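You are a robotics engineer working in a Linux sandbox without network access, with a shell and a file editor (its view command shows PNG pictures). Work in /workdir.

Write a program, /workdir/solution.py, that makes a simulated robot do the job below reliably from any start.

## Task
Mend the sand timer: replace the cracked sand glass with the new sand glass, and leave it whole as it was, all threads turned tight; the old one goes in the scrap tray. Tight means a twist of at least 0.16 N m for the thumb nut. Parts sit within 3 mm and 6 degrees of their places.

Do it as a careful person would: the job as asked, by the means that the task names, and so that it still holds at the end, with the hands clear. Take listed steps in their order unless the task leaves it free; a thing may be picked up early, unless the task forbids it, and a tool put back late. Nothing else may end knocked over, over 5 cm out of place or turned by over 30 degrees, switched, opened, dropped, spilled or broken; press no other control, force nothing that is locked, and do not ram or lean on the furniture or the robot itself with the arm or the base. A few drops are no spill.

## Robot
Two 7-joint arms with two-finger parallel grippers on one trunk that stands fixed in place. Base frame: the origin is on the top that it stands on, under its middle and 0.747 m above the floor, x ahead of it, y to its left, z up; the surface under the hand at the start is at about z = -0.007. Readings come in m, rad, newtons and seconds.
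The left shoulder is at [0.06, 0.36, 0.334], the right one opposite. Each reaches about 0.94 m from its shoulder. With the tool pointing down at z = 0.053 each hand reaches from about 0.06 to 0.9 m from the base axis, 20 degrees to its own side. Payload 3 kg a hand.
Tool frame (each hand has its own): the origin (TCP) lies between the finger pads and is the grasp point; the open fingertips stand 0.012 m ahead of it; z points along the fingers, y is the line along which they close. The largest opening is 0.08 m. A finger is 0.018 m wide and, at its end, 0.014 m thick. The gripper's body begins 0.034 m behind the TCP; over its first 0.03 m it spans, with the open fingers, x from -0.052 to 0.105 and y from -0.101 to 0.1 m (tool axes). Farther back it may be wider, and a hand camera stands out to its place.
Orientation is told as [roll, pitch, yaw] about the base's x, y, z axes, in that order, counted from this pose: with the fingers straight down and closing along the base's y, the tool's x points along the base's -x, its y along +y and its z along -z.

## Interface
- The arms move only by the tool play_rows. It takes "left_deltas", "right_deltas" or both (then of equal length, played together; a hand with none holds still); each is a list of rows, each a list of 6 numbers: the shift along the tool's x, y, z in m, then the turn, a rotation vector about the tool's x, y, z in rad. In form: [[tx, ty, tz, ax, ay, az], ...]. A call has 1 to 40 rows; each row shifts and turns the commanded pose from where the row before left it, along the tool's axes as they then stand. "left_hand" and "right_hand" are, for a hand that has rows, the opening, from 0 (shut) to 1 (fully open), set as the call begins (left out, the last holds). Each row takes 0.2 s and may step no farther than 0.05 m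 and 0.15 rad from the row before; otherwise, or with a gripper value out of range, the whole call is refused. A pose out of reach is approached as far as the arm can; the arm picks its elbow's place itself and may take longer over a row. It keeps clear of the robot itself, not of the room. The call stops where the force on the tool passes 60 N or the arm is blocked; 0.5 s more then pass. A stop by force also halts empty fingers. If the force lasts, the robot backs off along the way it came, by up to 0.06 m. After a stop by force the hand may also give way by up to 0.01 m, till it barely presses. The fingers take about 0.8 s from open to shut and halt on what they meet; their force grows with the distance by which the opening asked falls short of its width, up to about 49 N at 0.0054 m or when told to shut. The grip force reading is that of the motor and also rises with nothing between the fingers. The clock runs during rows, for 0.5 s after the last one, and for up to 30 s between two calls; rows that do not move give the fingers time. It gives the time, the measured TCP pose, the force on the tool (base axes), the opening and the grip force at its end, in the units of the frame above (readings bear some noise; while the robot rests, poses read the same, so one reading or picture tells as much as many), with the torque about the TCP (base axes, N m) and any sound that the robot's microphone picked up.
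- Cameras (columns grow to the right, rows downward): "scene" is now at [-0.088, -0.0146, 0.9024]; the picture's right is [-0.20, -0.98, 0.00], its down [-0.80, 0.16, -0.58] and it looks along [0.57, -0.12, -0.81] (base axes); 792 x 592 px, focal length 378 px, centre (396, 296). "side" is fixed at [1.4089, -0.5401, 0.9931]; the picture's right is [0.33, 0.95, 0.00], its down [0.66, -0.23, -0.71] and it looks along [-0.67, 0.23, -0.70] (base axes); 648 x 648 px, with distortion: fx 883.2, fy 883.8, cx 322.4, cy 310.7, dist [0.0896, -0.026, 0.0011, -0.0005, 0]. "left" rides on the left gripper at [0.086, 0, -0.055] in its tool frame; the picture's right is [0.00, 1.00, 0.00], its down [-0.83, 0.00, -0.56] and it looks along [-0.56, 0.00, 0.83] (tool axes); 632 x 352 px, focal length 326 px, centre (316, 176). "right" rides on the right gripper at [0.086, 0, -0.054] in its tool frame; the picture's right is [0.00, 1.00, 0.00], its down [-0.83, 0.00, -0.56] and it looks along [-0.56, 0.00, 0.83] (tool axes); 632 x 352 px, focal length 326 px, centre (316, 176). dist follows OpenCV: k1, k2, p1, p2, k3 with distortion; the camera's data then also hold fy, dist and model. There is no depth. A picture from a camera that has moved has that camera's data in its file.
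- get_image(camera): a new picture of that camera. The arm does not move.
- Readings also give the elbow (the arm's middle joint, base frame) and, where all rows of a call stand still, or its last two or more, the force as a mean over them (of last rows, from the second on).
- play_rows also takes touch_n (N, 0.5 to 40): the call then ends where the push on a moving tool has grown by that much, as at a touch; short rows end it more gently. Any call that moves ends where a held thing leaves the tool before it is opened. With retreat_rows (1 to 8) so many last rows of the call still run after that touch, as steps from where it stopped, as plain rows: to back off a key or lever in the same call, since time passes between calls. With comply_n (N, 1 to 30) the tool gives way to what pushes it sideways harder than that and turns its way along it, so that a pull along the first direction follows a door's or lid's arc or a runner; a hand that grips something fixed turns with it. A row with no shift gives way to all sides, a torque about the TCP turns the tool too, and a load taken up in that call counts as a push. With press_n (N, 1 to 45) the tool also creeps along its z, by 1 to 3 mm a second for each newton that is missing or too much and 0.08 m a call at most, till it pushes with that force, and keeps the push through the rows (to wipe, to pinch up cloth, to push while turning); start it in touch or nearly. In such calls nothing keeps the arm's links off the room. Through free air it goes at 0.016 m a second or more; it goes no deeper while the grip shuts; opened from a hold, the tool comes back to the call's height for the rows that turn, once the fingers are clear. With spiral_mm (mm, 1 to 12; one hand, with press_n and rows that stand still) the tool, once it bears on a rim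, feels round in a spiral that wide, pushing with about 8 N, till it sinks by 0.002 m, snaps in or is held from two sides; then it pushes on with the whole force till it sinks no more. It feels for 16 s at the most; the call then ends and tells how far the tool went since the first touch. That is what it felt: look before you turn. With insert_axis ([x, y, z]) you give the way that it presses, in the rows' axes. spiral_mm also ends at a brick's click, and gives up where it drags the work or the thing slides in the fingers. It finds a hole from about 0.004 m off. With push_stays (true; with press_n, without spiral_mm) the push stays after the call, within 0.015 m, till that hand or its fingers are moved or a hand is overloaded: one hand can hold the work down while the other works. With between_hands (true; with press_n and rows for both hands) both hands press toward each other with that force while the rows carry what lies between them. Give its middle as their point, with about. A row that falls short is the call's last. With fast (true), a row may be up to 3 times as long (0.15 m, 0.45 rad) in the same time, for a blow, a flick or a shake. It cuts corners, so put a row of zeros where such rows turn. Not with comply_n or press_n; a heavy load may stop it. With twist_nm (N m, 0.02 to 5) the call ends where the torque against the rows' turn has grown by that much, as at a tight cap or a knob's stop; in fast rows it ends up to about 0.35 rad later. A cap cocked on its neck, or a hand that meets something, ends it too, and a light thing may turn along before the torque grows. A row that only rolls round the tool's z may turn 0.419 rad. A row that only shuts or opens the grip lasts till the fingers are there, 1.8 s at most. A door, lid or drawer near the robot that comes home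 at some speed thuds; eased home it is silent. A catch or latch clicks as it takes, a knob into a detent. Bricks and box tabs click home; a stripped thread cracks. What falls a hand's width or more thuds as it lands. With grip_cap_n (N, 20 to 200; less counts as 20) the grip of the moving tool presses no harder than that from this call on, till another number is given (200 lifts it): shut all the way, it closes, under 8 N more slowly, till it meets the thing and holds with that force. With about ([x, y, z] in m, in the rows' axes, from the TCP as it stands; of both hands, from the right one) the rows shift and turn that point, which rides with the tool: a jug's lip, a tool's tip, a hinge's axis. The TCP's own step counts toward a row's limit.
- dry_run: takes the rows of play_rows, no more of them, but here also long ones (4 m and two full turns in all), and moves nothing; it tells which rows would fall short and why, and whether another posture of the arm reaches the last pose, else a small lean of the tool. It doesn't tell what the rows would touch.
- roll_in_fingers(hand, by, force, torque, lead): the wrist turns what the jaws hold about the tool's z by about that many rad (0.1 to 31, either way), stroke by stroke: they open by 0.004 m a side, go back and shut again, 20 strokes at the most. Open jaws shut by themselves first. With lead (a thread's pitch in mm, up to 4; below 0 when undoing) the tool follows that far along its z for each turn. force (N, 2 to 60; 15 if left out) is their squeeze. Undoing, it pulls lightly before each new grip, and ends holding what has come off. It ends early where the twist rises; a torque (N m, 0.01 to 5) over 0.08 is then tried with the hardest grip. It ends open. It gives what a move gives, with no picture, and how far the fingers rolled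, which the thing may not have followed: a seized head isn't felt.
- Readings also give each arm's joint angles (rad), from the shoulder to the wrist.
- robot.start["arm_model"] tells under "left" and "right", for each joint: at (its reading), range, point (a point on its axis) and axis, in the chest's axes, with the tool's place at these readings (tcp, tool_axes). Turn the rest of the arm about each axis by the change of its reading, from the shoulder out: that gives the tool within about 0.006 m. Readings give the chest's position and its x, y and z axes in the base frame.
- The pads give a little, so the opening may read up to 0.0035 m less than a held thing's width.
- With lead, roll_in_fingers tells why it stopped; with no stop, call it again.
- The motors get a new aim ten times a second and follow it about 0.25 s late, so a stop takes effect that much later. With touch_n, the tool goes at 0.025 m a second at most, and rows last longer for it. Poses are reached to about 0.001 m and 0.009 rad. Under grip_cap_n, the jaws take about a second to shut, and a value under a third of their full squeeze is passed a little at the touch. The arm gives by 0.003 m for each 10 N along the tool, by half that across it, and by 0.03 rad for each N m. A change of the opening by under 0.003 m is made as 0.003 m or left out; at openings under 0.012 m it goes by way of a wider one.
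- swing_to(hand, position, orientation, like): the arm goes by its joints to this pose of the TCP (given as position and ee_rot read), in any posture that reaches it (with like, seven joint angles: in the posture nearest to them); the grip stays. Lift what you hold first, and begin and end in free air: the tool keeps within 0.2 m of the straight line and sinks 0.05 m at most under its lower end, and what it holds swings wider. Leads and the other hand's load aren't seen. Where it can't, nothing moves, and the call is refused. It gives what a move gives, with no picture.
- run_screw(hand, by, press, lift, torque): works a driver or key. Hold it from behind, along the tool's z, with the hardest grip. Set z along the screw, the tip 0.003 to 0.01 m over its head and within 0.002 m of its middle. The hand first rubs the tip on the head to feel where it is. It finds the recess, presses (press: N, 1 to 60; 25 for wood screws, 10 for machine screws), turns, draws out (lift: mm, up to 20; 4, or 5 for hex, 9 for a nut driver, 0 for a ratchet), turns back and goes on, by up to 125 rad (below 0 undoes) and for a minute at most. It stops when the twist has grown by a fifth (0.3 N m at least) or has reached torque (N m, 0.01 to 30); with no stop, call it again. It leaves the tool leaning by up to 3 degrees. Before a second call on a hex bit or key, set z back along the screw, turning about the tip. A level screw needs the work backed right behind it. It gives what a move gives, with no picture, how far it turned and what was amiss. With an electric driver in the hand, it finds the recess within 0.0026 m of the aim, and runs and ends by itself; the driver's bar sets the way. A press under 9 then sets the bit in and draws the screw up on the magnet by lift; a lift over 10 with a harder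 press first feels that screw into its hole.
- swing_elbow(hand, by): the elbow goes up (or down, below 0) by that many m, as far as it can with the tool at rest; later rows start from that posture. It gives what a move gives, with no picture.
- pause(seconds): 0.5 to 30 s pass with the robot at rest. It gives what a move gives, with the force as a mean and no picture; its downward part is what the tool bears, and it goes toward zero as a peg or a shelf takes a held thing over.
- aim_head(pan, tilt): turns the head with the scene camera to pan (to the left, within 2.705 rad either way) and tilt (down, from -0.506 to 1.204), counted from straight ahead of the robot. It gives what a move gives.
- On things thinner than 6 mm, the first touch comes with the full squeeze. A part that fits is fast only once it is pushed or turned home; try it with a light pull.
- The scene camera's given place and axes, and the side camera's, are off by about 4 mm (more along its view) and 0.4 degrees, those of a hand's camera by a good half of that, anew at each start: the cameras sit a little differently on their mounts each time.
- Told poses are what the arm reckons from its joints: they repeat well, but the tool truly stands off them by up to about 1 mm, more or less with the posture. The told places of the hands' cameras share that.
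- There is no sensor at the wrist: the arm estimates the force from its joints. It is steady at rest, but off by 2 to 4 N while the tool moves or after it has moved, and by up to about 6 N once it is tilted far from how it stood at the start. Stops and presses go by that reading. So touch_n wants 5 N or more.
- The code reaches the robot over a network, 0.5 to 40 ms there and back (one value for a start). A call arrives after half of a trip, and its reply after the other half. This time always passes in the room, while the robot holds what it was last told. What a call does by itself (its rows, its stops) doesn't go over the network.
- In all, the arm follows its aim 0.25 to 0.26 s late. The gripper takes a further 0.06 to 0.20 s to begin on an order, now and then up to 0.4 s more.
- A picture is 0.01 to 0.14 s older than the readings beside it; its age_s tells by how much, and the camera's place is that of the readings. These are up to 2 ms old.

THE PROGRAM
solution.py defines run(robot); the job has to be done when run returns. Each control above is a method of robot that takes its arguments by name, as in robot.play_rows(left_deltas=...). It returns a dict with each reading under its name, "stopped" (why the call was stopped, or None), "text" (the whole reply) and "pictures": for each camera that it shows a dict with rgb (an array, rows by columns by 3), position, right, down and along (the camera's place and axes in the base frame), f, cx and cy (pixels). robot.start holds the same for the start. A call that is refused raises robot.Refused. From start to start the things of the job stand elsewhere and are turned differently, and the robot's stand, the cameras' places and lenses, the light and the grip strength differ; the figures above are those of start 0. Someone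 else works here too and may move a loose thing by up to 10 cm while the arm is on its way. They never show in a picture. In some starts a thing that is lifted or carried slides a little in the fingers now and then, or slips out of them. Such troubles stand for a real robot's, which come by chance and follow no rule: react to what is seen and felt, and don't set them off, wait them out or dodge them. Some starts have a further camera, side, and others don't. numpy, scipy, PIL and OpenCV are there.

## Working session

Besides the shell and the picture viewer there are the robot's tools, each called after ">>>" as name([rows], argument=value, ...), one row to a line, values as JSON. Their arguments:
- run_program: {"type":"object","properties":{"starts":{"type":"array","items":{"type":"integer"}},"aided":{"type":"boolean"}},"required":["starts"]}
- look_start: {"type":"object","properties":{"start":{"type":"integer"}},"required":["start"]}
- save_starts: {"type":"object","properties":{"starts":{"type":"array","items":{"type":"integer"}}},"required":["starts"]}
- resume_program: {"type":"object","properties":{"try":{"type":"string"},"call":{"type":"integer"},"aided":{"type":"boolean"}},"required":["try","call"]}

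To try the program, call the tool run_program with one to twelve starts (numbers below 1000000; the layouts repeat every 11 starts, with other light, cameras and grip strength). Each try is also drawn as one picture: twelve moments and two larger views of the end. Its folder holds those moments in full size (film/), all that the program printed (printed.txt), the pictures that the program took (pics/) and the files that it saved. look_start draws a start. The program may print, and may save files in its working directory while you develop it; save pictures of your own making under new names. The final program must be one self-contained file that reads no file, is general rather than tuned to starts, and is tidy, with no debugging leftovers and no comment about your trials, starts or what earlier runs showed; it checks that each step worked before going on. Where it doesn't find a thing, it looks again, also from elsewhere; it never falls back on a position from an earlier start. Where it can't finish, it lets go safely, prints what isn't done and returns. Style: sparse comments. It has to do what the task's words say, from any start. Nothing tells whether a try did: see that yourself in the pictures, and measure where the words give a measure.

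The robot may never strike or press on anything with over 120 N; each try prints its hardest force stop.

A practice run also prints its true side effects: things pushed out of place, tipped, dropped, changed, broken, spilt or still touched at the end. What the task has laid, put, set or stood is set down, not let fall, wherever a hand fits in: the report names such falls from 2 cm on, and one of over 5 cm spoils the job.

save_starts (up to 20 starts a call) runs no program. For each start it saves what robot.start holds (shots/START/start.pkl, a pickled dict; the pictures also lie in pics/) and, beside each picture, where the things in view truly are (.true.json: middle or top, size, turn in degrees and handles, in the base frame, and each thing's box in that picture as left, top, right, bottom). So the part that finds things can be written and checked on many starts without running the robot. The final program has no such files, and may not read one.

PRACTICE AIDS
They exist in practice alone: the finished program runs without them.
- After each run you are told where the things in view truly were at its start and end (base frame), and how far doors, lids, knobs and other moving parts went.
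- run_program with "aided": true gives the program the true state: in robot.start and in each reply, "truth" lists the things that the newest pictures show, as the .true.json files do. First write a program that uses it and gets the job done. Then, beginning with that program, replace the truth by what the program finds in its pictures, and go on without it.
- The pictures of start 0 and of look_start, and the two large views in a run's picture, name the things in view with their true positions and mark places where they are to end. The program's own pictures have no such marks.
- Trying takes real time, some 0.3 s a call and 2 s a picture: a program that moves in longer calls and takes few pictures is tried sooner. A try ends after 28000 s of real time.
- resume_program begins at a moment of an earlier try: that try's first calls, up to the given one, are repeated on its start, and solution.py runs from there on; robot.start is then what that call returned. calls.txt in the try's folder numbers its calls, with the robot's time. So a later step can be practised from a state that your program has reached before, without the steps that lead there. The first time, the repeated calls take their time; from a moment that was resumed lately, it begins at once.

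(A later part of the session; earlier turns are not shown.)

```bash
cd /workdir; cat src/c_view.py src/d_bench.py
```

```text
# ---------------------------------------------------------------- seeing

class Pose(namedtuple("Pose", "p R")):
    def apply(self, points):
        return points @ self.R.T + self.p

    def local(self, points):
        return (points - self.p) @ self.R

    def __matmul__(self, other):
        return Pose(self.apply(other.p), self.R @ other.R)

    def inverse(self):
        return Pose(self.local(np.zeros(3)), self.R.T)

    def nudged(self, d):
        """Shifted in the outer axes and turned about its own."""
        return Pose(self.p + d[:3], self.R @ Rotation.from_rotvec(d[3:]).as_matrix())

    @property
    def yaw(self):
        return math.atan2(self.R[1, 0], self.R[0, 0])

    @property
    def tilt(self):
        return math.acos(np.clip(self.R[2, 2], -1, 1))


def upright(p, yaw=0.0):
    return Pose(np.array(p, float), turn_z(yaw))


class View:
    """A picture, its camera and its edges."""
    BINS = 8

    def __init__(self, picture):
        self.rgb = picture["rgb"]
        self.f, self.centre = picture["f"], np.array([picture["cx"], picture["cy"]]) - 0.5
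        if picture.get("dist") is not None:
            lens = np.array([[self.f, 0, picture["cx"]], [0, picture.get("fy", self.f), picture["cy"]], [0, 0, 1]])
            plain = lens.copy()
            plain[1, 1] = self.f
            self.rgb = cv2.undistort(self.rgb, lens, np.array(picture["dist"], float), None, plain)
        axes = Rotation.from_matrix(np.array([picture[k] for k in ("right", "down", "along")], float).T)
        self.camera = Pose(np.array(picture["position"], float), axes.as_matrix())
        self.covered = np.zeros(self.rgb.shape[:2], np.uint8)
        self.tree = self.gaps = self.hand = None

    def project(self, points, camera=None):
        q = (camera or self.camera).local(points)
        return q[..., :2] / np.maximum(q[..., 2:], 1e-3) * self.f + self.centre

    def on_level(self, pixels, z):
        ray = np.concatenate([(pixels - self.centre) / self.f, np.ones(np.shape(pixels)[:-1] + (1,))], -1)
        ray = ray @ self.camera.R.T
        return self.camera.p + ray * (z - self.camera.p[2]) / np.minimum(ray[..., 2:], -1e-3)

    def cover(self, points):
        cv2.fillConvexPoly(self.covered, cv2.convexHull(np.int32(self.project(points).clip(-9999, 9999))), 1)

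    def frames(self, pixels):
        (height, width), col, row = self.covered.shape, pixels[..., 0], pixels[..., 1]
        return (col > 1.5) & (col < width - 2.5) & (row > 1.5) & (row < height - 2.5)

    def cells(self, pixels):
        """Rows and columns of pixels, and whether each is in open view."""
        height, width = self.covered.shape
        col, row = np.moveaxis(np.rint(pixels).astype(int), -1, 0)
        row, col = row.clip(0, height - 1), col.clip(0, width - 1)
        return row, col, self.frames(pixels) & (self.covered[row, col] == 0)

    def find_edges(self):
        if self.tree is not None:
            return
        image = cv2.GaussianBlur(np.log(self.rgb.astype(np.float32) + 60), (0, 0), 0.9)
        gx, gy = (cv2.Scharr(image, cv2.CV_32F, *d) / 32 for d in ((1, 0), (0, 1)))
        xx, yy, xy = ((a * b).sum(2) for a, b in ((gx, gx), (gy, gy), (gx, gy)))
        power = np.sqrt(np.hypot(xx - yy, 2 * xy))
        row, col = np.nonzero(power > max(0.012, 3 * np.median(power)))
        angle = 0.5 * np.arctan2(2 * xy[row, col], (xx - yy)[row, col])
        normal = np.c_[np.cos(angle), np.sin(angle)]
        here = power[row, col]
        fore, aft = (ndimage.map_coordinates(power, [row + k * normal[:, 1], col + k * normal[:, 0]], order=1,
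                                             mode="nearest") for k in (1, -1))
        peak = (here > fore) & (here >= aft)
        shift = 0.5 * (fore - aft)[peak] / (2 * here - fore - aft)[peak]
        self.edges = np.c_[col, row][peak] + normal[peak] * shift[:, None]
        self.angles = angle[peak]
        self.tree = cKDTree(self.keys(self.edges, self.angles))

    @staticmethod
    def keys(pixels, angles):
        return np.c_[pixels, 2.5 * np.cos(2 * angles), 2.5 * np.sin(2 * angles)]

    def edge_gaps(self):
        """For each direction, the distance from every pixel to an edge that runs that way."""
        if self.gaps is None:
            self.find_edges()
            row, col, _ = self.cells(self.edges)
            self.gaps = np.empty((self.BINS,) + self.covered.shape, np.float32)
            for k in range(self.BINS):
                alike = np.abs(wrap(self.angles - k * math.pi / self.BINS, math.pi)) < 0.85 * math.pi / self.BINS
                blank = np.ones(self.covered.shape, np.uint8)
                blank[row[alike], col[alike]] = 0
                self.gaps[k] = cv2.distanceTransform(blank, cv2.DIST_L2, 3)
        return self.gaps

    def contour(self, solids, pose, spacing=2.0, camera=None):
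        """The model's outline in its own axes, with each point's pixel and edge direction."""
        camera = camera or self.camera
        eye = pose.local(camera.p)
        step = spacing * np.linalg.norm(eye - solids[0].at) / self.f
        points, tangents = outline(solids, eye, step)
        pixels = self.project(pose.apply(points), camera)
        along = self.project(pose.apply(points + 1e-4 * tangents), camera) - pixels
        return points, pixels, np.arctan2(along[:, 0], -along[:, 1])

    def match(self, solids, pose, camera=None):
        """Outline points in open view, their normals, the nearest like edges and the distances to them."""
        self.find_edges()
        points, pixels, angles = self.contour(solids, pose, camera=camera)
        keep = self.cells(pixels)[2]
        gap, index = self.tree.query(self.keys(pixels[keep], angles[keep]))
        normals = np.c_[np.cos(angles), np.sin(angles)][keep]
        return points[keep], normals, self.edges[index.clip(0, len(self.edges) - 1)], gap

    def hits(self, solids, pose):
        return np.exp(-(self.match(solids, pose)[3] / 1.6) ** 4)

    def score(self, solids, pose):
        """The share of the outline that lies on edges; 0 if too little of it is in view."""
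        hits = self.hits(solids, pose)
        return float(hits.mean()) if len(hits) >= 12 else 0.0

    def yellowness(self, points):
        row, col, _ = self.cells(self.project(points))
        return float(np.median(np.log(self.rgb[row, col] + 20.0) @ [0.3, 0.7, -1]))

    def scan(self, solids, pose, shifts, slack):
        """A quick score of the model at each of many shifts."""
        gaps = self.edge_gaps()
        points, _, angles = self.contour(solids, pose, 3.0)
        pick = np.linspace(0, len(points) - 1, min(len(points), 160)).astype(int)
        bins = np.rint(angles[pick] / math.pi * self.BINS).astype(int) % self.BINS
        row, col, seen = self.cells(self.project(pose.apply(points[pick]) + shifts[:, None]))
        hits = np.exp(-(gaps[bins, row, col] / slack) ** 2) * seen
        return hits.sum(1) / np.maximum(seen.sum(1), 0.5 * len(pick))


def refine(views, solids, pose, spread, mount_spread=(0,) * 6):
    """Pull a pose, and optionally the camera's mount, onto the edges; spread is how far each may be off."""
    spread = np.r_[spread, mount_spread].astype(float)
    free = np.flatnonzero(spread)
    change = np.zeros(12)

    def placed(d):
        mount = upright([0, 0, 0]).nudged(d[6:])
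        return pose.nudged(d[:6]), [v.camera @ mount for v in views]

    for reach in (3.0, 2.2, 1.6, 1.4):
        now, cameras = placed(change)
        pairs = []
        for view, camera in zip(views, cameras):
            points, normals, edges, gap = view.match(solids, now, camera)
            near = gap < reach + 0.5
            pairs.append((points[near], normals[near], edges[near]))

        def errors(x):
            change[free] = x * spread[free]
            now, cameras = placed(change)
            out = [((view.project(now.apply(points), camera) - edges) * normals).sum(1)
                   for view, camera, (points, normals, edges) in zip(views, cameras, pairs)]
            out = np.concatenate(out) / (reach / 3)
            return np.r_[np.sign(out) * np.sqrt(np.log1p(out ** 2)) * 0.6, x]

        change[free] = least_squares(errors, change[free] / spread[free], diff_step=None, max_nfev=12).x * spread[free]
    return placed(change)[0], upright([0, 0, 0]).nudged(change[6:])


def sweep(views, solids, centre, radius, turns, rises, distance, tile):
    """The best shift of a model, for each of its turns, on each tile of an area; as (score, pose), best first."""
    middle_height = UP * max(s.at[2] + s.profile[:, -1].max() for s in solids) / 2
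    step = min(2.5 * distance / views[0].f, max(radius / 3, 5e-4))
    across = max(1, math.ceil(2 * radius / (tile * distance)))
    half = math.ceil(radius / across / step)
    line = np.arange(-half, half + 1) * step
    grid = np.stack(np.meshgrid(line, line, rises, indexing="ij"), -1)
    shifts, corners = grid.reshape(-1, 3), grid[::half, ::half, 0].reshape(-1, 3) + middle_height
    tiles = ((np.arange(across) + 0.5) / across * 2 - 1) * radius
    found = []
    for middle in centre + patch(tiles, tiles, 0):
        seeing = [view for view in views if across == 1 or view.frames(view.project(middle + corners)).any()]
        if seeing and np.linalg.norm(middle - centre) <= radius * (1 + 1 / across):
            for R in turns:
                scores = sum(view.scan(solids, Pose(middle, R), shifts, 2.5) for view in seeing)
                found.append((scores.max() - 0.5 * np.median(scores), Pose(middle + shifts[scores.argmax()], R)))
    return sorted(found, key=FIRST, reverse=True), step


def search(view, solids, centre, radius, turns=(np.eye(3),), rises=(0.0,), keep=4):
    """The likeliest upright poses of a model within radius of centre, best first, as (score, pose)."""
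    top = centre + UP * max(s.at[2] + s.profile[:, -1].max() for s in solids)
    found, step = sweep([view], solids, centre, radius, turns, rises, np.linalg.norm(view.camera.p - top), 0.18)
    spread = [2 * step, 2 * step, 0.003, 0, 0, 0.15 if len(turns) > 1 else 0.03]
    poses = [refine([view], solids, pose, spread)[0] for _, pose in found[:keep]]
    return sorted(((view.score(solids, pose), pose) for pose in poses), key=FIRST, reverse=True) or [(0.0, upright(centre))]


def yaws(period, step=0.26):
    count = max(1, math.ceil(period / step))
    return [turn_z((k - count // 2) * period / count) for k in range(count)]


# ---------------------------------------------------------------- the bench

def disc(radius):
    return cv2.getStructuringElement(cv2.MORPH_ELLIPSE, (2 * radius + 1, 2 * radius + 1))


def apart(points, hull, sides=ring(1.0, count=32).T):
    """How far points lie outside a convex hull, seen from above."""
    return (points @ sides - (hull @ sides).max(0)).max(-1)


class Thing:
    """Something on the bench; its pose is that of its foot. Parts have a grip height, a width and a seat."""

    def __init__(self, name, solids, radius, height, sure, period=0.0, grip=0.0, width=0.0, play=0.0):
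        self.name, self.solids, self.radius, self.height = name, solids, radius, height
        self.sure, self.period, self.turns = sure, period, yaws(period, 0.26 if radius < 0.08 else 0.1)
        self.grip, self.width, self.opening = grip, width, width + 2 * play
        rim = solids[0].profile * FLAT if solids[0].profile.shape[1] == 3 else ring(radius)
        self.hull = np.r_[rim, rim + UP * height]
        self.skin = surface(solids)
        self.girths = [(grip - 0.006, width, 180 if width > 1.5 * radius else 10)]
        self.pose = self.seat = self.rests = self.ledges = None
        self.astray = False

    def belongs(self, seat, rests, ledges):
        """Its place in the timer, and the tilts (degrees) and heights on the timer at which it may lie after a fall."""
        self.seat, self.rests, self.ledges = seat, rests, ledges

    def doubt(self, why):
        """Mark a part as one that has to be looked for afresh; returns the mishap."""
        self.astray = True
        return Trouble(f"the {self.name} {why}")


class Bench:
    """Bare places and tall things on the table, from one picture of the head camera."""
    CELL, CORNER, SIZE, TALLEST = 0.01, np.array([-0.2, -1.0]), (130, 200), 0.28

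    def __init__(self, view, near):
        self.view, self.landmark, self.z = view, near, near[2]
        self.top, tone = self.plain(near + np.concatenate([ring(r, count=60) for r in (0.09, 0.13, 0.17)]))
        self.pale = cv2.morphologyEx(np.uint8(tone.min(2) > 0.4) & ~self.top, cv2.MORPH_CLOSE, disc(4))
        self.cells = np.stack(np.meshgrid(*map(np.arange, self.SIZE), [0], indexing="ij"), -1)[:, :, 0] * self.CELL
        self.cells += np.r_[self.CORNER, self.z]
        self.room = self.edge = self.heights = None

    def realign(self, shift):
        self.view.camera = upright(shift) @ self.view.camera
        self.z += shift[2]
        self.cells[..., 2] = self.z

    def plain(self, points):
        """The even surface on which most of the points lie, as a mask, and the picture's tones relative to it."""
        tone = np.log(cv2.GaussianBlur(self.view.rgb.astype(np.float32), (0, 0), 1.0) + 15)
        row, col, _ = self.view.cells(self.view.project(points))
        unlike = np.linalg.norm(tone[row, col][:, None] - tone[row, col], axis=2)
        usual = unlike[(unlike < 0.2).sum(1).argmax()] < 0.3
        row, col = row[usual], col[usual]
        tone -= np.median(tone[row, col], axis=0)
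        light = tone.mean(2)
        even = np.linalg.norm(cv2.morphologyEx(tone, cv2.MORPH_GRADIENT, disc(1)), axis=2) < 0.16
        like = even & (np.linalg.norm(tone - light[..., None], axis=2) < 0.11) & (np.abs(light) < 0.7)
        labels = ndimage.label(cv2.morphologyEx(np.uint8(like), cv2.MORPH_OPEN, disc(2)))[0]
        votes = np.bincount(labels[row, col], minlength=2)[1:]
        mask = np.isin(labels, 1 + np.flatnonzero(votes >= min(5, votes.max())))
        return cv2.morphologyEx(np.uint8(mask), cv2.MORPH_CLOSE, disc(3)), tone

    def shows(self, mask, points):
        row, col, seen = self.view.cells(self.view.project(points))
        return (mask[row, col] > 0) & seen

    def behind(self, things):
        mask = np.zeros_like(self.top)
        for thing in things:
            cv2.fillConvexPoly(mask, cv2.convexHull(np.int32(self.view.project(thing.pose.apply(thing.hull)))), 1)
        return cv2.dilate(mask, disc(4))

    def map_out(self, on_table, spare, board):
        """The table goes on behind what stands on it; an unknown pale thing may be as tall as its picture allows."""
        table = cv2.fillConvexPoly(np.zeros_like(self.top), cv2.convexHull(cv2.findNonZero(self.top)), 1)
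        bare = cv2.morphologyEx(self.top | self.behind(on_table) & table, cv2.MORPH_CLOSE, disc(3))
        others = [spare, board] if board.pose else [spare]
        if board.pose:
            floor = board.pose.apply(patch(np.linspace(-0.085, 0.085, 10), np.linspace(-0.115, 0.115, 12), 0.008))
            inside = cv2.fillConvexPoly(np.zeros_like(bare), cv2.convexHull(np.int32(self.view.project(floor))), 1)
            bare |= (self.plain(floor)[0] | self.behind([spare])) & inside
        self.room, self.edge = (ndimage.distance_transform_edt(self.shows(mask, self.cells)) * self.CELL
                                for mask in (bare, table))
        labels = ndimage.label(cv2.morphologyEx(self.pale & ~self.behind(on_table + others), cv2.MORPH_OPEN, disc(5)))[0]
        inside = np.bincount(labels[table > 0], minlength=2)[1:]
        tall = cv2.dilate(np.uint8(np.isin(labels, 1 + np.flatnonzero(inside > 200))), disc(10)) & self.pale
        tall = cv2.morphologyEx(tall & cv2.dilate(table, disc(30)), cv2.MORPH_CLOSE, disc(7))
        footing = ndimage.binary_dilation(self.shows(tall, self.cells), disc(9))
        heights = np.zeros(self.SIZE)
        for height in np.arange(0.01, self.TALLEST + 0.001, 0.01):
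            heights[footing & self.shows(tall, self.cells + UP * height)] = height
        self.heights = ndimage.maximum_filter(heights, footprint=disc(2))

    def avoid(self, place):
        self.room[np.linalg.norm((self.cells - place) * FLAT, axis=2) < 0.03] = 0

    def index(self, points):
        return tuple(np.rint((points[..., :2] - self.CORNER) / self.CELL).astype(int).clip(0, np.array(self.SIZE) - 1).T)

    def clearance(self, points, hulls, pad):
        """How far the lowest of the points passes over whatever stands on the table; low things get half the pad."""
        heights = self.heights[self.index(points)]
        tops = np.where(heights > 0, heights + self.z, -1.0)
        for hull in hulls:
            near = apart(points, hull) < (pad if np.ptp(hull[:, 2]) > 0.04 else pad / 2)
            tops[near] = np.maximum(tops[near], hull[:, 2].max())
        return float((points[:, 2] - tops).min())
```

```bash
cd /workdir; cat src/e_arm.py
```

```text
# ---------------------------------------------------------------- moving

class Arm:
    """One arm. Its hand's axes are z up and x the way its camera looks; twist is the wrist's turn from mid-range."""
    FLIP = np.array([-1.0, 1.0, -1.0])
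    STILL = [0.0] * 6
    TWIST, TIP, SPAN = 0.75 * math.pi, 0.012, 0.08
    PALM = np.r_[patch(np.linspace(-0.035, 0.035, 4), np.linspace(-0.102, 0.102, 11), 0.034),
                 patch([-0.035, 0.035], np.linspace(-0.102, 0.102, 7), 0.1),
                 patch(np.linspace(-0.112, 0.052, 10), [-0.025, 0, 0.025], 0.045)]
    WRIST = np.r_[ring(0.05, 0.11, 10), ring(0.055, 0.24, 10), patch([-0.065, -0.11], np.linspace(-0.1, 0.1, 7), 0.152),
                  patch([-0.14], np.linspace(-0.1, 0.1, 5), 0.207)]
    UPPER_ARM, FOREARM = 0.327, 0.393

    def __init__(self, robot, readings, side):
        self.robot, self.readings, self.side = robot, readings, side
        self.sign = 1 if side == "left" else -1
        self.shoulder = np.array([0.06, 0.36 * self.sign])
        self.links = robot.start["arm_model"][side]
        self.chest = Pose(np.array(readings["chest position"], float), np.array(readings["chest axes"], float).T)
        self.mount = upright([0, 0, 0])
        self.calibrated = False
        self.load = self.held = None
        self.aim = self.pose

    def read(self, name):
        return self.readings[f"{self.side}_{name}"]

    @property
    def pose(self):
        return Pose(np.array(self.read("position"), float), Rotation.from_euler("xyz", self.read("ee_rot")).as_matrix())

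    def reach(self, p):
        return float(np.linalg.norm(p[:2] - self.shoulder))

    def crowded(self, p):
        """Whether the wrist, over these places, comes too near to the other arm's shoulder."""
        return np.linalg.norm(p[..., :2] - self.shoulder * [1, -1], axis=-1) < 0.33

    def bearing(self, p):
        return math.atan2(p[1] - self.shoulder[1], p[0] - self.shoulder[0])

    def around(self, reach, bearing, z):
        return np.r_[self.shoulder + reach * np.array([math.cos(bearing), math.sin(bearing)]), z]

    def twist(self, pose):
        return wrap(pose.yaw - self.bearing(pose.p) + self.sign * math.pi / 4)

    def twisted(self, p, twist):
        return upright(p, self.bearing(p) + twist - self.sign * math.pi / 4)

    def aside(self, pose):
        """A quarter turn of the wrist, if possible the way that draws the elbow toward the robot's middle."""
        return self.sign * math.copysign(math.pi / 2, 0.9 - self.sign * self.twist(pose))

    def at_ease(self, pose):
        """Whether the wrist of a leaning hand is neither cramped nor stretched."""
        return 0.3 < self.reach(pose.apply(UP * 0.2)) < 0.75 and abs(self.twist(pose)) < self.TWIST - 0.4 * pose.tilt

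    def body(self, pose):
        """Points on the low side of the palm, wrist and forearm."""
        axis, shoulder = pose.R[:, 2], np.r_[self.shoulder, self.chest.p[2]]
        forward = (pose.p - shoulder) * FLAT
        for _ in range(3 if pose.tilt > 0.1 else 1):
            side = unit(np.cross(axis, forward))
            side *= math.copysign(1, side @ np.cross(UP, pose.p - shoulder))
            cuff = Pose(pose.p, np.c_[np.cross(side, axis), side, axis])
            wrist = cuff.apply(np.array([-0.088, 0, 0.207]))
            span, line = np.linalg.norm(wrist - shoulder), unit(wrist - shoulder)
            along = min((self.UPPER_ARM ** 2 - self.FOREARM ** 2 + span ** 2) / (2 * span), self.UPPER_ARM)
            across = unit(np.cross(UP, line))
            elbow = shoulder + along * line + math.sqrt(max(self.UPPER_ARM ** 2 - along ** 2, 0)) * np.cross(line, across)
            forward = wrist - elbow + 0.21 * np.cross(wrist - elbow, across)
        forearm = np.linspace(wrist, elbow, 12) + 0.058 * unit(np.cross(elbow - wrist, across))
        return np.r_[pose.apply(self.PALM), cuff.apply(self.WRIST),
                     np.concatenate([forearm + y * side for y in np.linspace(-0.1, 0.1, 5)])]

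    def fingertips(self, pose, opening):
        return pose.apply(np.r_[patch([-0.01, 0.01], np.linspace(-1, 1, 5) * (opening / 2 + 0.014), -self.TIP),
                                patch([0], np.array([-1, 1]) * (opening / 2 + 0.025), 0.008)])

    def room(self, pose, opening, width, points):
        """How far the hand stays off points as it comes along its axis to a pose and then shuts to a width."""
        x, y, z = pose.local(points).T
        y, half = np.abs(y), opening / 2
        blocks = [(-0.009, 0.009, width / 2, half + 0.015, -self.TIP), (-0.011, 0.011, half, half + 0.025, 0.008),
                  (-0.013, 0.013, half, half + 0.035, 0.021), (-0.033, 0.033, -1, 0.102, 0.034),
                  (-0.112, 0.052, -1, 0.025, 0.044)]
        return min(np.max([x0 - x, x - x1, y0 - y, y - y1, z0 - z], axis=0).min() for x0, x1, y0, y1, z0 in blocks)

    def underside(self, pose):
        """The arm's low points and those of its load; one that is held askew may swing down."""
        points = [self.body(pose), self.fingertips(pose, self.read("opening"))]
        if self.load:
            points.append((pose @ self.held).apply(self.load.hull))
        if self.load and self.load.astray:
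            points.append(pose.p + self.load.hull - UP * self.load.height)
        return np.concatenate(points)

    def play(self, rows, **options):
        """Play rows given in the hand's axes; returns why they stopped, if they did."""
        for first in range(0, len(rows), 40):
            part = [(np.array(row, float) * np.r_[self.FLIP, self.FLIP]).tolist() for row in rows[first:first + 40]]
            reply = self.robot.play_rows(**{f"{self.side}_deltas": part}, **options)
            self.readings.update(reply)
            for row in rows[first:first + 40]:
                self.aim = self.aim @ upright([0, 0, 0]).nudged(row)
            if reply["stopped"]:
                self.aim = self.pose
            if self.load and ("left the tool" in str(reply["stopped"])
                              or self.read("opening") < (0.004 if self.load.astray else self.load.width - 0.007)):
                raise Dropped
            if "leant on" in reply["text"] and options.get("touch_n"):
                raise Trouble(f"the {self.side} arm met something")
            if reply["stopped"]:
                return reply["stopped"]
        return None

    def hand_at(self, joints):
        pose, links = self.chest, self.links
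        for point, axis, angle in zip(np.array(links["point"]), np.array(links["axis"]), joints - links["at"]):
            R = Rotation.from_rotvec(axis * angle).as_matrix()
            pose = pose @ Pose(point - R @ point, R)
        return pose @ Pose(np.array(links["tcp"]), np.array(links["tool_axes"]).T * self.FLIP)

    def posture(self, pose, guess, roll, weight):
        """The fit of the joint angles to a pose, with the upper arm's roll drawn toward a value."""
        def errors(joints):
            off = pose.inverse() @ self.hand_at(joints)
            return np.r_[5 * off.p, Rotation.from_matrix(off.R).as_rotvec(), weight * (joints[2] - roll)]

        low, high = np.array(self.links["range"]).T + [[0.05], [-0.05]]
        return least_squares(errors, np.clip(guess, low + 0.01, high - 0.01), bounds=(low, high), max_nfev=30)

    def reaches(self, pose):
        """Whether the arm gets to a pose clear of the other shoulder and with its elbow up, as body() takes it to be."""
        if self.crowded(pose.apply(UP * 0.25)):
            return False
        guess = [-self.sign * self.bearing(pose.p), 0.3, 0, 2, 0, 0.8, self.sign * self.twist(pose) - math.pi / 4]
        fit = self.posture(pose, guess, 0.0, 0.01)
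        return np.abs(fit.fun[:6]).max() < 0.005 and abs(fit.x[2]) < 0.35

    def square_elbow(self):
        """The elbow wanders sideways as the wrist turns; bring it back over the shoulder, with the hand at rest."""
        for _ in range(4):
            now = np.array(self.read("joint angles"), float)
            if abs(now[2]) < 0.25:
                return
            like = self.posture(self.aim, now, now[2] - np.clip(now[2], -0.4, 0.4), 1.0).x
            try:
                self.readings.update(self.robot.swing_to(
                    hand=self.side, position=self.aim.p.tolist(), like=like.tolist(),
                    orientation=Rotation.from_matrix(self.aim.R).as_euler("xyz").tolist()))
            except self.robot.Refused:
                return

    def path(self, start, goal, count, heights=None):
        """Poses along an arc round the shoulder, which keeps the elbow from swinging out behind."""
        ends = [np.r_[self.reach(pose.p), self.bearing(pose.p), pose.p[2], self.twist(pose),
                      Rotation.from_matrix(turn_z(-pose.yaw) @ pose.R).as_rotvec()] for pose in (start, goal)]
        way = np.linspace(*ends, count + 1)
        if heights is not None:
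            way[1:-1, 2] = np.interp(np.linspace(0, 1, count + 1), np.linspace(0, 1, len(heights)), heights)[1:-1]
        return [self.twisted(self.around(*x[:3]), x[3]).nudged(np.r_[0, 0, 0, x[4:]]) for x in way]

    def rows_to(self, goal, count, heights=None):
        poses = self.path(self.aim, goal, count, heights if count > 1 else None)
        steps = [a.inverse() @ b for a, b in zip(poses, poses[1:])]
        return np.array([np.r_[s.p, Rotation.from_matrix(s.R).as_rotvec()] for s in steps])

    def glide(self, goal, step, heights=None):
        count = 1
        while True:
            rows = self.rows_to(goal, count, heights)
            excess = max(np.linalg.norm(rows[:, :3], axis=1).max() / step, np.linalg.norm(rows[:, 3:], axis=1).max() / 0.145)
            if excess <= 1 and (heights is None or count > 3):
                break
            count = max(count + 1, math.ceil(count * excess))
        stopped = self.play(list(rows) + [self.STILL])
        if stopped:
            raise Trouble(f"the {self.side} arm was stopped: {stopped}")

    def move(self, goal, step=0.04, within=0.01):
        """Go through free air to a pose, and correct the place where that falls short."""
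        self.aim = Pose(self.pose.p + np.clip(self.aim.p - self.pose.p, -5e-4, 5e-4), self.aim.R)
        off = goal.inverse() @ self.aim
        if np.linalg.norm(off.p) > 1e-4 or Rotation.from_matrix(off.R).magnitude() > 0.001:
            self.glide(goal, step)
        for _ in range(2):
            miss = goal.p - self.pose.p
            if np.linalg.norm(miss) > 0.015:
                self.aim = self.pose
                raise Trouble(f"the {self.side} arm doesn't reach {goal.p.round(2)}")
            if np.linalg.norm(miss) > within:
                self.shift(0.7 * miss)

    def rise_to(self, z, step=0.03):
        self.move(Pose(np.r_[self.aim.p[:2], z], self.aim.R), step)

    def shift(self, by, count=1, **options):
        """A step in the base's axes from where the arm was last sent."""
        return self.play([np.r_[by @ self.aim.R / count, 0, 0, 0]] * count + [self.STILL], **options)

    def roll(self, angle, by=np.zeros(3), about=np.zeros(3), rate=0.41, **options):
        """Turn about the hand's z through the point `about` of the hand, while going `by` in the base's axes."""
        count = max(1, math.ceil(abs(angle) / rate), math.ceil(np.linalg.norm(by) / 0.008))
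        rows = [np.r_[by @ self.aim.R @ turn_z(angle * k / count) / count + about - turn_z(angle / count) @ about,
                      0, 0, angle / count] for k in range(count)]
        return self.play(rows + [self.STILL], **options)

    def wind(self, twist, by=np.zeros(3)):
        self.roll(twist - self.twist(self.aim), by)

    def ease(self):
        """Stop pushing on whatever holds the hand."""
        self.play([np.r_[(self.pose.p - self.aim.p) @ self.aim.R, 0, 0, 0]])

    def lower(self, goal, up=UP):
        """Feel straight down to a pose; returns how far short of it the hand was stopped."""
        for _ in range(5):
            depth = (self.pose.p - goal.p) @ up
            if depth < 0.0005 or not self.shift(-up * depth, math.ceil(depth / 0.002), touch_n=5):
                break
            if depth - (self.pose.p - goal.p) @ up < 0.0006:
                break
        return (self.pose.p - goal.p) @ up

    def jaws(self, opening):
        self.play([self.STILL], **{f"{self.side}_hand": float(np.clip(opening / self.SPAN, 0, 1))})
        return self.read("opening")

    def look(self):
        view = View(self.robot.get_image(camera=self.side)["pictures"][self.side])
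        view.camera = view.camera @ self.mount
        view.hand, half = self.pose, self.read("opening") / 2
        finger = np.r_[patch([-0.011, 0.011], [half - 0.001, half + 0.016], -0.014),
                       patch([-0.011, 0.011], [half - 0.001, half + 0.017], 0.002),
                       patch([-0.014, 0.014], [half + 0.002, half + 0.036], 0.034)]
        for side in (1, -1):
            view.cover(view.hand.apply(finger * [1, side, 1]))
        return view
```

```bash
cd /workdir; sed -n 1,260p src/f_job.py
```

```text
# ---------------------------------------------------------------- the job

PITCH, THREAD, STROKE, TIGHT = 0.001, 0.0061, 2 * Arm.TWIST, 0.16
ANY_HEADING, ANY_TWIST, SIDES = np.arange(36) * TURN / 36, np.linspace(-2.2, 2.2, 23), np.arange(3) * TURN / 3
LEANING, MARGINS = turn_y(-0.95), (0.028, 0.018, 0.01)
Hold = namedtuple("Hold", "cost hand width opening held")


class Job:
    def __init__(self, robot):
        self.robot, self.readings = robot, dict(robot.start)
        self.arms = [Arm(robot, self.readings, side) for side in ("left", "right")]
        self.frame = Thing("timer", FRAME, 0.058, 0.183, 0.36, TURN / 3, PLATE_Z + 0.0247, 0.0258, 0.003)
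        self.tray = Thing("scrap tray", TRAY, 0.1, 0.03, 0.5, math.pi)
        self.board = Thing("spares board", BOARD, 0.16, 0.014, 0.4, math.pi)
        self.nuts = [Thing(f"{which} thumb nut", NUT, 0.012, NUT_H, 0.45, 0, 0.0165, 0.023, 0.003)
                     for which in ("first", "second", "third")]
        self.plate = Thing("top plate", PLATE, 0.058, PLATE_H, 0.45, TURN / 3, 0.0237, 0.0258, 0.008)
        self.cup = Thing("cup", CUP, 0.025, CUP_H, 0.45, 0, 0.014, 0.0484, 0.0043)
        self.old = Thing("cracked glass", GLASS, 0.024, GLASS_H, 0.28, 0, 0.118, 0.03, 0.007)
        self.new = Thing("new glass", GLASS + SAND, 0.024, GLASS_H, 0.35, 0, 0.118, 0.03, 0.007)
        for nut, post in zip(self.nuts, POSTS):
            nut.belongs(post + UP * NUT_Z, (0, 90, 180), [NUT_Z])
            nut.girths += [(0.005, nut.width, 180), (0.015, nut.width, 180)]
        self.plate.belongs(UP * PLATE_Z, (0, 17, 160, 180), [PLATE_Z, STUD_Z])
        self.cup.belongs(UP * CUP_Z, (0, 25, 90), [CUP_Z, SEAT_Z])
        self.cup.girths += [(0.003, self.cup.width, 180)]
        for glass in (self.old, self.new):
            glass.belongs(UP * SEAT_Z, (0, 15, 70, 90), [SEAT_Z])
            glass.girths += [(0.087, 0.046, 180), (0.029, 0.046, 180)]
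        self.things = [self.frame, self.tray, self.board, self.plate, self.cup, self.old, self.new] + self.nuts
        self.fitted = {part: 0.0 for part in [self.old, self.cup, self.plate] + self.nuts}
        self.twists, self.missed = {}, []
        self.bench = self.arm = self.home = None

    # -------- what stands where

    def where(self, thing):
        if thing in self.fitted:
            return self.frame.pose @ upright(thing.seat + UP * self.fitted[thing])
        return thing.pose

    def model(self, thing, rough=False):
        """The solids by which a thing is known. The timer's loose-fitting parts only serve for a rough search,
        and the little that shows of a stud above the plate counts threefold."""
        if thing is not self.frame:
            return thing.solids
        solids = FRAME + STUDS * 2 * (self.plate in self.fitted)
        for part, rise in self.fitted.items():
            if part in self.nuts:
                solids += moved(NUT, part.seat + UP * rise)
            elif part is self.plate and rough:
                solids += moved(DISC, part.seat)
            elif part in (self.plate, self.cup):
                solids += blind(moved(part.solids, part.seat))
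        return solids

    def mistaken(self, thing, pose):
        """Whether another thing that looks the same is known to be at a pose."""
        middle = UP * thing.height / 2
        return any(np.linalg.norm(pose.apply(middle) - self.where(twin).apply(middle)) < thing.radius
                   for twin in self.things if twin is not thing and twin.height == thing.height)

    def obstacles(self, but=None):
        left_out = [but, *self.fitted] + [arm.load for arm in self.arms]
        return [t.pose.apply(t.hull) for t in self.things if t.pose is not None and t not in left_out]

    def clearance(self, pose, but=None, arm=None, pad=0.015):
        return self.bench.clearance((arm or self.arm).underside(pose), self.obstacles(but), pad)

    def raised(self, pose, arm=None, gap=0.01):
        """A pose lifted clear of whatever stands under the arm."""
        rise = np.clip(gap - self.clearance(pose, arm=arm), 0, max(self.bench.z + 0.45 - pose.p[2], 0))
        return Pose(pose.p + UP * rise, pose.R)

    def head_view(self, pan=None):
        if pan is not None:
            self.readings.update(self.robot.aim_head(pan=pan, tilt=0.95))
        return View(self.robot.get_image(camera="scene")["pictures"]["scene"])

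    def survey(self):
        for arm in self.arms:
            self.retire(arm)
        whole = self.model(self.frame, True)
        middle = np.array([0.5, 0.0, 0.0])
        for pan in (None, 0.0, -0.5, 0.5):
            view = self.head_view(pan)
            score, pose = search(view, whole, middle, 0.6, yaws(TURN / 3, 0.5), keep=6)[0]
            if score > self.frame.sure:
                self.frame.pose, self.bench = pose, Bench(view, pose.p)
                self.tray.pose, self.new.pose = (self.spot_from_afar(view, thing) for thing in (self.tray, self.new))
                if self.tray.pose and self.new.pose:
                    score, pose = search(view, BOARD, self.new.pose.p, 0.12, yaws(math.pi, 0.06))[0]
                    self.board.pose = pose if score > self.board.sure else None
                    self.bench.map_out([self.frame, self.tray], self.new, self.board)
                    return
        raise Trouble("the timer, the tray and the new glass aren't all to be seen")

    def spot_from_afar(self, view, thing):
        found = search(view, self.model(thing, True), np.array([0.5, 0, self.bench.z]), 0.6, thing.turns, keep=10)
        found = [(score, pose) for score, pose in found if score > 0.9 * thing.sure]
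        if thing is self.tray:
            rim = TRAY[0].profile
            found = [(score + 0.5 * self.bench.shows(self.bench.top, pose.apply(rim * [1.4, 1.3, 0.5])).mean()
                      - 0.5 * self.bench.shows(self.bench.top, pose.apply(rim * [0.6, 0.6, 0.5])).mean(), pose)
                     for score, pose in found]
        if thing is not self.frame:
            found = [(score, pose) for score, pose in found if np.linalg.norm(pose.p - self.frame.pose.p) > 0.05]
        return max(found, key=FIRST)[1] if found else None

    def look(self):
        view = self.arm.look()
        if self.arm.load:
            for s in self.arm.load.solids:
                view.cover((view.hand @ self.arm.held).apply(
                    s.at + np.concatenate([ring(r + 0.002, z) for r, z in s.profile])))
        return view

    def recognise(self, view, thing, radius):
        """Move a thing to where a picture shows it, if that is within radius of its last place."""
        pose, solids, near, plate_score = thing.pose, self.model(thing), 0.008, 1.0
        if radius > 0.02:
            rough, rises = self.model(thing, True), (-0.008, 0.0, 0.008) if radius > 0.1 else (0.0,)
            found = search(view, rough, pose.p, radius, [pose.R @ R for R in thing.turns], rises, 6)
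            pose = max(((score + 0.1 * math.log(len(view.hits(rough, pose)) + 1) - self.mistaken(thing, pose), pose)
                        for score, pose in found), key=FIRST)[1]
        if thing is self.frame and self.plate in self.fitted:
            plate_score, plate = search(view, moved(DISC, self.plate.seat) + blind(solids), pose.p, near)[0]
            pose, near = Pose(plate.p, pose.R), 0.002
        score, pose = search(view, solids, pose.p, near, [pose.R @ R for R in yaws(thing.period, 0.03)], keep=3)[0]
        if min(score, plate_score) < thing.sure or self.mistaken(thing, pose):
            return False
        yaw = thing.pose.yaw + wrap(pose.yaw - thing.pose.yaw, thing.period or TURN)
        pose = upright(np.r_[pose.p[:2], thing.pose.p[2]], yaw)
        thing.pose = refine([view], solids, pose, [0.003, 0.003, 0, 0, 0, 0.05 * bool(thing.period)])[0]
        return True

    def overlooking(self, p, twist, height=0.34):
        """High over a place, leaning so that the camera looks nearly straight down; the elbow stays in front."""
        arm = self.arm
        outward = 0.07 * math.cos(twist - arm.sign * math.pi / 4)
        reach = np.clip(arm.reach(p) + outward, 0.32 + 0.48 * height, 0.73) - outward
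        return arm.twisted(arm.around(reach, arm.bearing(p), self.bench.z + height), twist).nudged([0, 0, 0, 0, 0.35, 0])

    def seek(self, thing):
        """Look for a thing from high up and from several sides, then with the head."""
        for twist in np.array([0.8, 2.3, -0.8]) * self.arm.sign:
            self.travel(self.overlooking(thing.pose.p, twist))
            if self.recognise(self.look(), thing, 0.14):
                return
        if thing.rests:
            raise thing.doubt("isn't where it was")
        self.retire(self.arm)
        pose = self.spot_from_afar(self.head_view(), thing)
        if pose is None:
            raise Trouble(f"the {thing.name} isn't to be seen")
        thing.pose = upright(np.r_[pose.p[:2], thing.pose.p[2]], pose.yaw)

    def sight(self, thing, station, radius=0.008):
        """Go to station(), a pose near the thing, until the thing is seen from there where it is thought to be."""
        for _ in range(5):
            self.travel(station())
            view, before = self.look(), thing.pose
            if not self.recognise(view, thing, radius):
                if not self.recognise(view, thing, 0.04):
                    self.seek(thing)
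            elif np.linalg.norm(thing.pose.p - before.p) < 0.005 + radius / 8:
                return view
        raise thing.doubt("can't be made out")

    def pinpoint(self, thing, station):
        """Come to station() by way of a view at right angles, since a camera is sure only across its view."""
        arm, solids = self.arm, self.model(thing)
        for _ in range(3):
            first = self.sight(thing, lambda: self.raised(station().nudged([0, 0, 0, 0, 0, arm.aside(station())])))
            self.travel(station())
            views, pose = [first, self.look()], thing.pose
            if thing is self.frame:
                turns = [pose.R @ turn_z(a) for a in np.arange(-3, 4) * 0.012]
                pose = sweep(views, solids, pose.p, 0.002, turns, [0.0], 0.08, 1.0)[0][0][1]
            else:
                shifts = np.outer(np.arange(-14, 15) * 0.001, unit(first.camera.p - pose.apply(UP * thing.height / 2)))
                pose = Pose(pose.p + shifts[views[1].scan(solids, pose, shifts, 2.5).argmax()], pose.R)
            pose = refine(views, solids, pose, [0.003, 0.003, 0.001, 0, 0, 0.05 * bool(thing.period)])[0]
            if min(view.score(solids, pose) for view in views) > 0.8 * thing.sure:
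                level = abs(pose.p[2] - thing.pose.p[2]) < 0.002
                thing.pose = Pose(np.r_[pose.p[:2], thing.pose.p[2]], pose.R) if level else pose
                return views
            self.seek(thing)
        raise thing.doubt("can't be made out")

    # -------- getting about

    @staticmethod
    def outside(arm, pose):
        """The same lean with the wrist at half reach and high up, where it is free to bend and straighten."""
        reach = 0.58 + arm.reach(pose.p) - arm.reach(pose.apply(UP * 0.2))
        above = arm.twisted(arm.around(reach, arm.bearing(pose.p), 0.33), arm.twist(pose))
        return Pose(above.p, above.R @ turn_z(-pose.yaw) @ pose.R)

    def retire(self, arm):
        goal = arm.twisted(arm.around(0.52, 0.5 * arm.sign, 0.42), arm.sign * math.pi / 4)
        if np.linalg.norm(arm.aim.p - goal.p) < 0.01:
            return
        if arm.aim.tilt > 0.5:
            self.travel(self.outside(arm, arm.aim), arm)
        if self.arm:
            self.travel(goal, arm)
        else:
            arm.move(goal, 0.045, 0.02)

    def travel(self, goal, arm=None):
        """Go to a pose, just high enough to clear everything on the way even if the load slides down a little."""
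        arm = arm or self.arm
        distance = np.linalg.norm((goal.p - arm.aim.p)[:2])
        if distance > 0.015 or abs(arm.twist(goal) - arm.twist(arm.aim)) > 0.1:
            gap = 0.03 if arm.load and distance > 0.05 else 0.01
            way = np.array([self.raised(pose, arm, gap).p for pose in arm.path(arm.aim, goal, 30)])
            spans = np.linalg.norm(way[:, None, :2] - way[:, :2], axis=2)
            heights = (way[:, 2] - 0.8 * np.maximum(spans - 0.03, 0)).max(1)
            arm.rise_to(heights[0])
            arm.square_elbow()
            arm.glide(Pose(np.r_[goal.p[:2], heights[-1]], goal.R), 0.035, heights)
            arm.square_elbow()
        arm.move(goal, 0.03, 0.002)

    def margin(self, pose, but, arm=None):
        """How much room the hand has all round at a pose; below zero, how deep it would go into something."""
        for pad in MARGINS + (0.003,):
            clearance = self.clearance(pose, but, arm, pad)
            if clearance > 0.004:
                return pad
        return 0.1 * clearance - 0.02

    def roomiest(self, p, headings, but, others=()):
        """The hand's pose at p with the most room and the least twist; the other headings serve if none has room."""
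        def merit(heading):
            twist = self.arm.twist(upright(p, heading))
            return (self.margin(upright(p, heading), but) - 0.002 * abs(twist - self.arm.sign * 0.4)
                    + 0.02 * (heading in headings) - (abs(twist) > Arm.TWIST + 0.05))

        return upright(p, max([*headings, *others], key=merit))

    def use(self, *places, part=None):
        """Work with the arm that reaches these places best and has room to take the part."""
        def strain(arm):
            reaches, room = np.array([arm.reach(p) for p in places]), 0.0
            if part and part not in self.fitted:
                room = max(self.margin(arm.twisted(part.pose.apply(UP * part.grip), t), part, arm) for t in ANY_TWIST)
            return (np.abs(reaches - 0.5).max() + 2 * (reaches.max() > 0.77) + 2 * arm.crowded(np.array(places)).any()
                    - 15 * room - 0.12 * (arm is self.arm))

        best, idle = sorted(self.arms, key=strain)
        self.retire(idle)
        self.switch_to(best)

    def switch_to(self, arm):
        if arm is not self.arm:
```

```bash
cd /workdir; sed -n 260,500p src/f_job.py
```

```text
        if arm is not self.arm:
            for each in self.arms:
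                self.retire(each)
            self.arm = arm
        if not arm.calibrated:
            self.calibrate()

    def calibrate(self):
        """Find how the hand's camera really sits, from three sides of the timer and a touch on it."""
        arm, frame = self.arm, self.frame
        solids = self.model(frame)
        for _ in range(3):
            self.seek(frame)
            self.travel(arm.twisted(frame.pose.apply(UP * 0.245), TURN / 3))
            views = [self.look()]
            for _ in range(2):
                arm.roll(-TURN / 3)
                views.append(self.look())
            turns = [frame.pose.R @ turn_z(a) for a in (-0.06, 0, 0.06)]
            found = [search(v, solids, frame.pose.p, 0.018, turns, np.arange(-5, 6) * 0.003)[0] for v in views]
            if min(score for score, _ in found) > frame.sure:
                break
        else:
            raise Trouble("the timer can't be made out")
        terms = np.concatenate([np.c_[np.eye(3), -v.camera.R] for v in views] + [np.c_[np.zeros((3, 3)), np.eye(3) / 10]])
        x = np.linalg.lstsq(terms, np.concatenate([pose.p for _, pose in found] + [np.zeros(3)]), rcond=None)[0]
        arm.mount = upright(x[3:])
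        for view in views:
            view.camera = view.camera @ arm.mount
        pose, rest = refine(views, solids, Pose(x[:3], found[0][1].R), [0.003] * 3 + [0, 0, 0.05], [0.002] * 3 + [0.005] * 3)
        first = not any(a.calibrated for a in self.arms)
        table = self.feel_table(pose) if first else frame.pose.p[2]
        arm.mount = arm.mount @ rest @ upright(UP @ views[0].camera.R * (table - pose.p[2]))
        frame.pose = upright(np.r_[pose.p[:2], table], pose.yaw)
        arm.calibrated = True
        if first:
            self.realign(frame.pose.p - self.bench.landmark)

    def realign(self, shift):
        """The head camera is about as far off for everything as it was for the timer, unless that has been moved."""
        bench = self.bench
        shift = shift if np.linalg.norm(shift) < 0.03 else shift * UP
        bench.realign(shift)
        for thing, height in ((self.tray, 0), (self.board, 0), (self.new, 0.008)):
            if thing.pose:
                thing.pose = upright(np.r_[(thing.pose.p + shift)[:2], bench.z + height], thing.pose.yaw)
        bench.map_out([self.frame, self.tray], self.new, self.board)

    def feel_table(self, timer):
        arm, knob = self.arm, PLATE_Z + PLATE_H + Arm.TIP
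        arm.jaws(0.0)
        arm.move(Pose(timer.apply(UP * (knob + 0.014)), arm.pose.R), 0.02, 0.002)
        if arm.lower(upright(timer.apply(UP * (knob - 0.016)))) < 0.001:
            raise Trouble("the timer's knob isn't felt where it is seen")
        table = arm.pose.p[2] - knob
        arm.rise_to(table + knob + 0.04)
        return table

    # -------- taking and setting down

    def headings(self, part):
        """Parts in the timer are held between two posts; so is the plate, from a side that lets it go back as it was."""
        if part not in self.fitted and part is not self.plate:
            return ANY_HEADING
        return self.where(part).yaw + SIDES[np.abs(wrap(self.arm.twist(self.frame.pose) + SIDES)) < Arm.TWIST]

    def grasp(self, part):
        arm = self.arm
        arm.jaws(0.0)
        if abs(arm.read("opening") - part.width + 0.001) > 0.004:
            arm.jaws(part.opening)
            return False
        part.pose = self.where(part)
        held = arm.pose.inverse() @ part.pose
        arm.load, arm.held = part, upright(held.p * [1, 0, 1], held.yaw)
        return True

    def take(self, part):
        arm = self.arm
        if part in self.nuts and part in self.fitted:
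            return self.unscrew(part)
        landmark = self.frame if part in self.fitted else part

        def station():
            hand = self.roomiest(self.where(part).apply(UP * part.grip), self.headings(part), landmark,
                                 ANY_HEADING if part is self.plate else ())
            if landmark is part and self.margin(hand, part) < 0:
                raise part.doubt("stands too close to something")
            return hand.nudged([0, 0, 0.06, 0, 0, 0])

        arm.jaws(max(part.opening, 0.035))
        self.pinpoint(landmark, station)
        hand = upright(self.where(part).apply(UP * part.grip), arm.aim.yaw)
        arm.move(hand.nudged([0, 0, 0.02, 0, 0, 0]), 0.02, 0.0007)
        if arm.lower(hand) > 0.002 or not self.grasp(part):
            raise part.doubt("can't be gripped")
        self.fitted.pop(part, None)
        arm.shift(UP * 0.024, 8)
        arm.shift(UP * 0.02, 2)

    def gauge(self):
        """Measure how the load sits in the fingers; it may have slid down in them."""
        arm, part = self.arm, self.arm.load
        view = arm.look()
        view.camera = view.hand.inverse() @ view.camera
        shifts = np.array([(x, 0, z) for x in np.arange(-12, 13) for z in np.arange(-28, 9)]) * 5e-4
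        scores = view.scan(part.solids, arm.held, shifts, 2.0) - np.abs(shifts) @ [25, 0, 6]
        pose = Pose(arm.held.p + shifts[scores.argmax()], arm.held.R)
        pose = refine([view], part.solids, pose, [3e-4, 2e-4, 0.002, 0.01, 0.01, 0.05 * bool(part.period)])[0]
        if view.score(part.solids, pose) > part.sure:
            arm.held = pose

    def set_down(self, goal, leeway):
        """Lower the load onto a pose and let go; if it is held up sooner or not at all, lift it again and say so."""
        arm = self.arm
        hand = goal @ arm.held.inverse()
        top = max(arm.pose.p[2], hand.p[2] + leeway + 0.004)
        arm.move(Pose(np.r_[hand.p[:2], top], hand.R), 0.02, 0.001)
        arm.move(hand.nudged([0, 0, leeway + 0.004, 0, 0, 0]), 0.015, 0.0004)
        if arm.lower(hand.nudged([0, 0, -0.004, 0, 0, 0])) > 0.0065:
            self.gauge()
        if abs((arm.pose @ arm.held).p[2] - goal.p[2]) > 0.003:
            arm.rise_to(top, 0.01)
            return False
        self.let_go()
        return True

    def offset(self, view, part, pose, rises=(0.0,)):
        """How far from a pose a part between the open fingers is seen, in the hand's axes."""
        play = (part.opening - part.width) / 2 + 0.0015
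        shifts = np.array([(x, y, z) for x in np.arange(-5, 6) * 5e-4 for y in np.arange(-play, play, 5e-4) for z in rises])
        return shifts[view.scan(part.solids, pose, shifts @ view.hand.R.T, 2.0).argmax()]

    def let_go(self):
        """Open the fingers and draw them off. A part may cling to a pad: a dip wipes it off, a new grip centres it."""
        arm, part, lift = self.arm, self.arm.load, 0.012
        part.pose, away = arm.pose @ arm.held, arm.aim.R[:, 2]
        for attempt in range(5):
            arm.load = None
            arm.jaws(part.opening)
            arm.shift(-away * 0.001)
            arm.shift(away * (lift + 0.001), 3)
            _, aside, rise = self.offset(arm.look(), part, part.pose, (0.0, lift))
            if not rise and (abs(aside) < 0.0012 or attempt > 0):
                return
            arm.shift(-away * lift, 4)
            arm.jaws(part.width - 0.001)
            arm.load = part
        raise Trouble(f"the {part.name} clings to the fingers")

    def free_place(self, part, hulls, stances=(), lying=False):
        """The best bare place for a part, turned as the hand is to be; stances are further hand poses that need room."""
        arm, bench, radius, timer = self.arm, self.bench, part.radius, self.frame
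        hulls = hulls + [timer.pose.p + timer.hull * [1.25, 1.25, 1]]
        places = bench.cells[::2, ::2][bench.room[::2, ::2] > radius + 0.012]
        gap = np.min([apart(places, hull) for hull in hulls], axis=0) - radius
        room, edge = (grid[bench.index(places)] for grid in (bench.room, bench.edge))
        reach, distance = (np.linalg.norm(places[:, :2] - p[:2], axis=1) for p in (arm.shoulder, timer.pose.p))
        ways = np.linspace(timer.pose.p, places, 12)
        beyond = np.any([apart(ways, t.pose.apply(t.hull)) < -0.01 for t in (self.tray, self.board) if t.pose], axis=(0, 1))
        wants = [0.15 - np.abs(reach - 0.53), edge - 0.1, room - radius - 0.03 - 0.06 * lying, gap - 0.025 - 0.035 * lying,
                 2 * (distance - 0.15 - radius / 2)]
        cost = distance + 0.25 * beyond - 3 * np.minimum(wants, 0).sum(0)
        usable = np.flatnonzero((gap > 0.015) & (places[:, 0] > 0.2) & (reach > 0.29) & (reach < 0.76) & ~arm.crowded(places))
        twists = sorted(ANY_TWIST, key=lambda twist: abs(twist - 0.4 * arm.sign))
        ends = patch([-part.height / 2, part.height / 2], [0], 0) * lying

        def fits(points):
            return min(bench.room[bench.index(points)].min(), *(apart(points, hull).min() for hull in hulls)) > 0.02

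        def clear(hand, pad):
            return bench.clearance(np.r_[arm.body(hand), arm.fingertips(hand, part.opening + 0.006)], hulls, pad) > 0.01

        for _, k, pad in sorted((cost[k] - 6 * pad, k, pad) for k in usable for pad in MARGINS):
            wrist = arm.body(upright(places[k] + UP * part.grip))[len(Arm.PALM):]
            for twist in twists if lying or bench.clearance(wrist, hulls, pad) > 0.01 else ():
                spot = arm.twisted(places[k], twist)
                hands = [spot @ stance for stance in stances]
                if (all(map(arm.at_ease, hands)) and fits(spot.apply(ends)) and all(clear(hand, pad) for hand in hands)
                        and (lying or clear(spot @ upright(UP * part.grip), pad)) and all(map(arm.reaches, hands))):
                    return spot
        return None

    def put(self, part, place, heading):
        arm = self.arm
        goal = upright(place, heading + arm.held.yaw)
        self.travel((goal @ arm.held.inverse()).nudged([0, 0, 0.045, 0, 0, 0]))
        self.gauge()
        if not self.set_down(goal, 0.004):
            self.bench.avoid(place)
            raise part.doubt("doesn't come down flat")
        part.pose = upright(np.r_[part.pose.p[:2], place[2]], part.pose.yaw)
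        arm.shift(UP * 0.04, 3)

    def park(self, part):
        """Set a part aside, leaving room for the larger ones that are still to come and for the glass in the tray."""
        hulls = self.obstacles() + [self.tray.pose.apply(self.old.hull)]
        for later in (self.plate, self.cup):
            if later in self.fitted and self.old in self.fitted and later.radius > part.radius:
                spot = self.free_place(later, hulls)
                hulls += [spot.p + ring(max(later.radius, 0.043), later.height)] if spot else []
        spot = self.free_place(part, hulls) or self.free_place(part, self.obstacles())
        if not spot:
            raise Stuck(f"there is no room for the {part.name}")
        self.put(part, spot.p, spot.yaw)

    def scrap(self, part):
        arm, tray = self.arm, self.tray
        self.sight(tray, lambda: self.raised(arm.twisted(tray.pose.p, arm.sign * 0.8) @ upright([-0.04, 0, 0.18])), 0.1)
        place = tray.pose.apply(UP * 0.004)
        self.put(part, place, self.roomiest(place + UP * part.grip, ANY_HEADING, tray).yaw)

    def scrapped(self):
        if self.old in self.fitted or self.old is self.arm.load:
            return False
        skin = self.tray.pose.local(self.old.pose.apply(self.old.skin))
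        return apart(skin, TRAY[0].profile).max() < 0 and skin[:, 2].min() < 0.012

    def fit(self, part):
        """Set the glass, the cup or the plate in its place in the timer."""
        arm, frame = self.arm, self.frame

        def station():
            p = frame.pose.apply(UP * (frame.height + 0.012 - arm.held.p[2]))
            sides = frame.pose.yaw + SIDES - arm.held.yaw * (part is self.plate)
            return self.roomiest(p, sides[:1] if part is self.plate else sides, frame, sides)

        for _ in range(4):
            self.pinpoint(frame, station)
            hand = arm.aim
            self.gauge()
            yaw = hand.yaw + arm.held.yaw
            if part.period:
                yaw += wrap(frame.pose.yaw - yaw, part.period)
            leeway = 0.021 if part is self.plate else 0.01
            if self.set_down(upright(frame.pose.apply(part.seat), yaw), leeway):
                self.fitted[part] = 0.0
                arm.rise_to(frame.pose.p[2] + 0.23)
                return
        raise part.doubt("doesn't go into its place")
```

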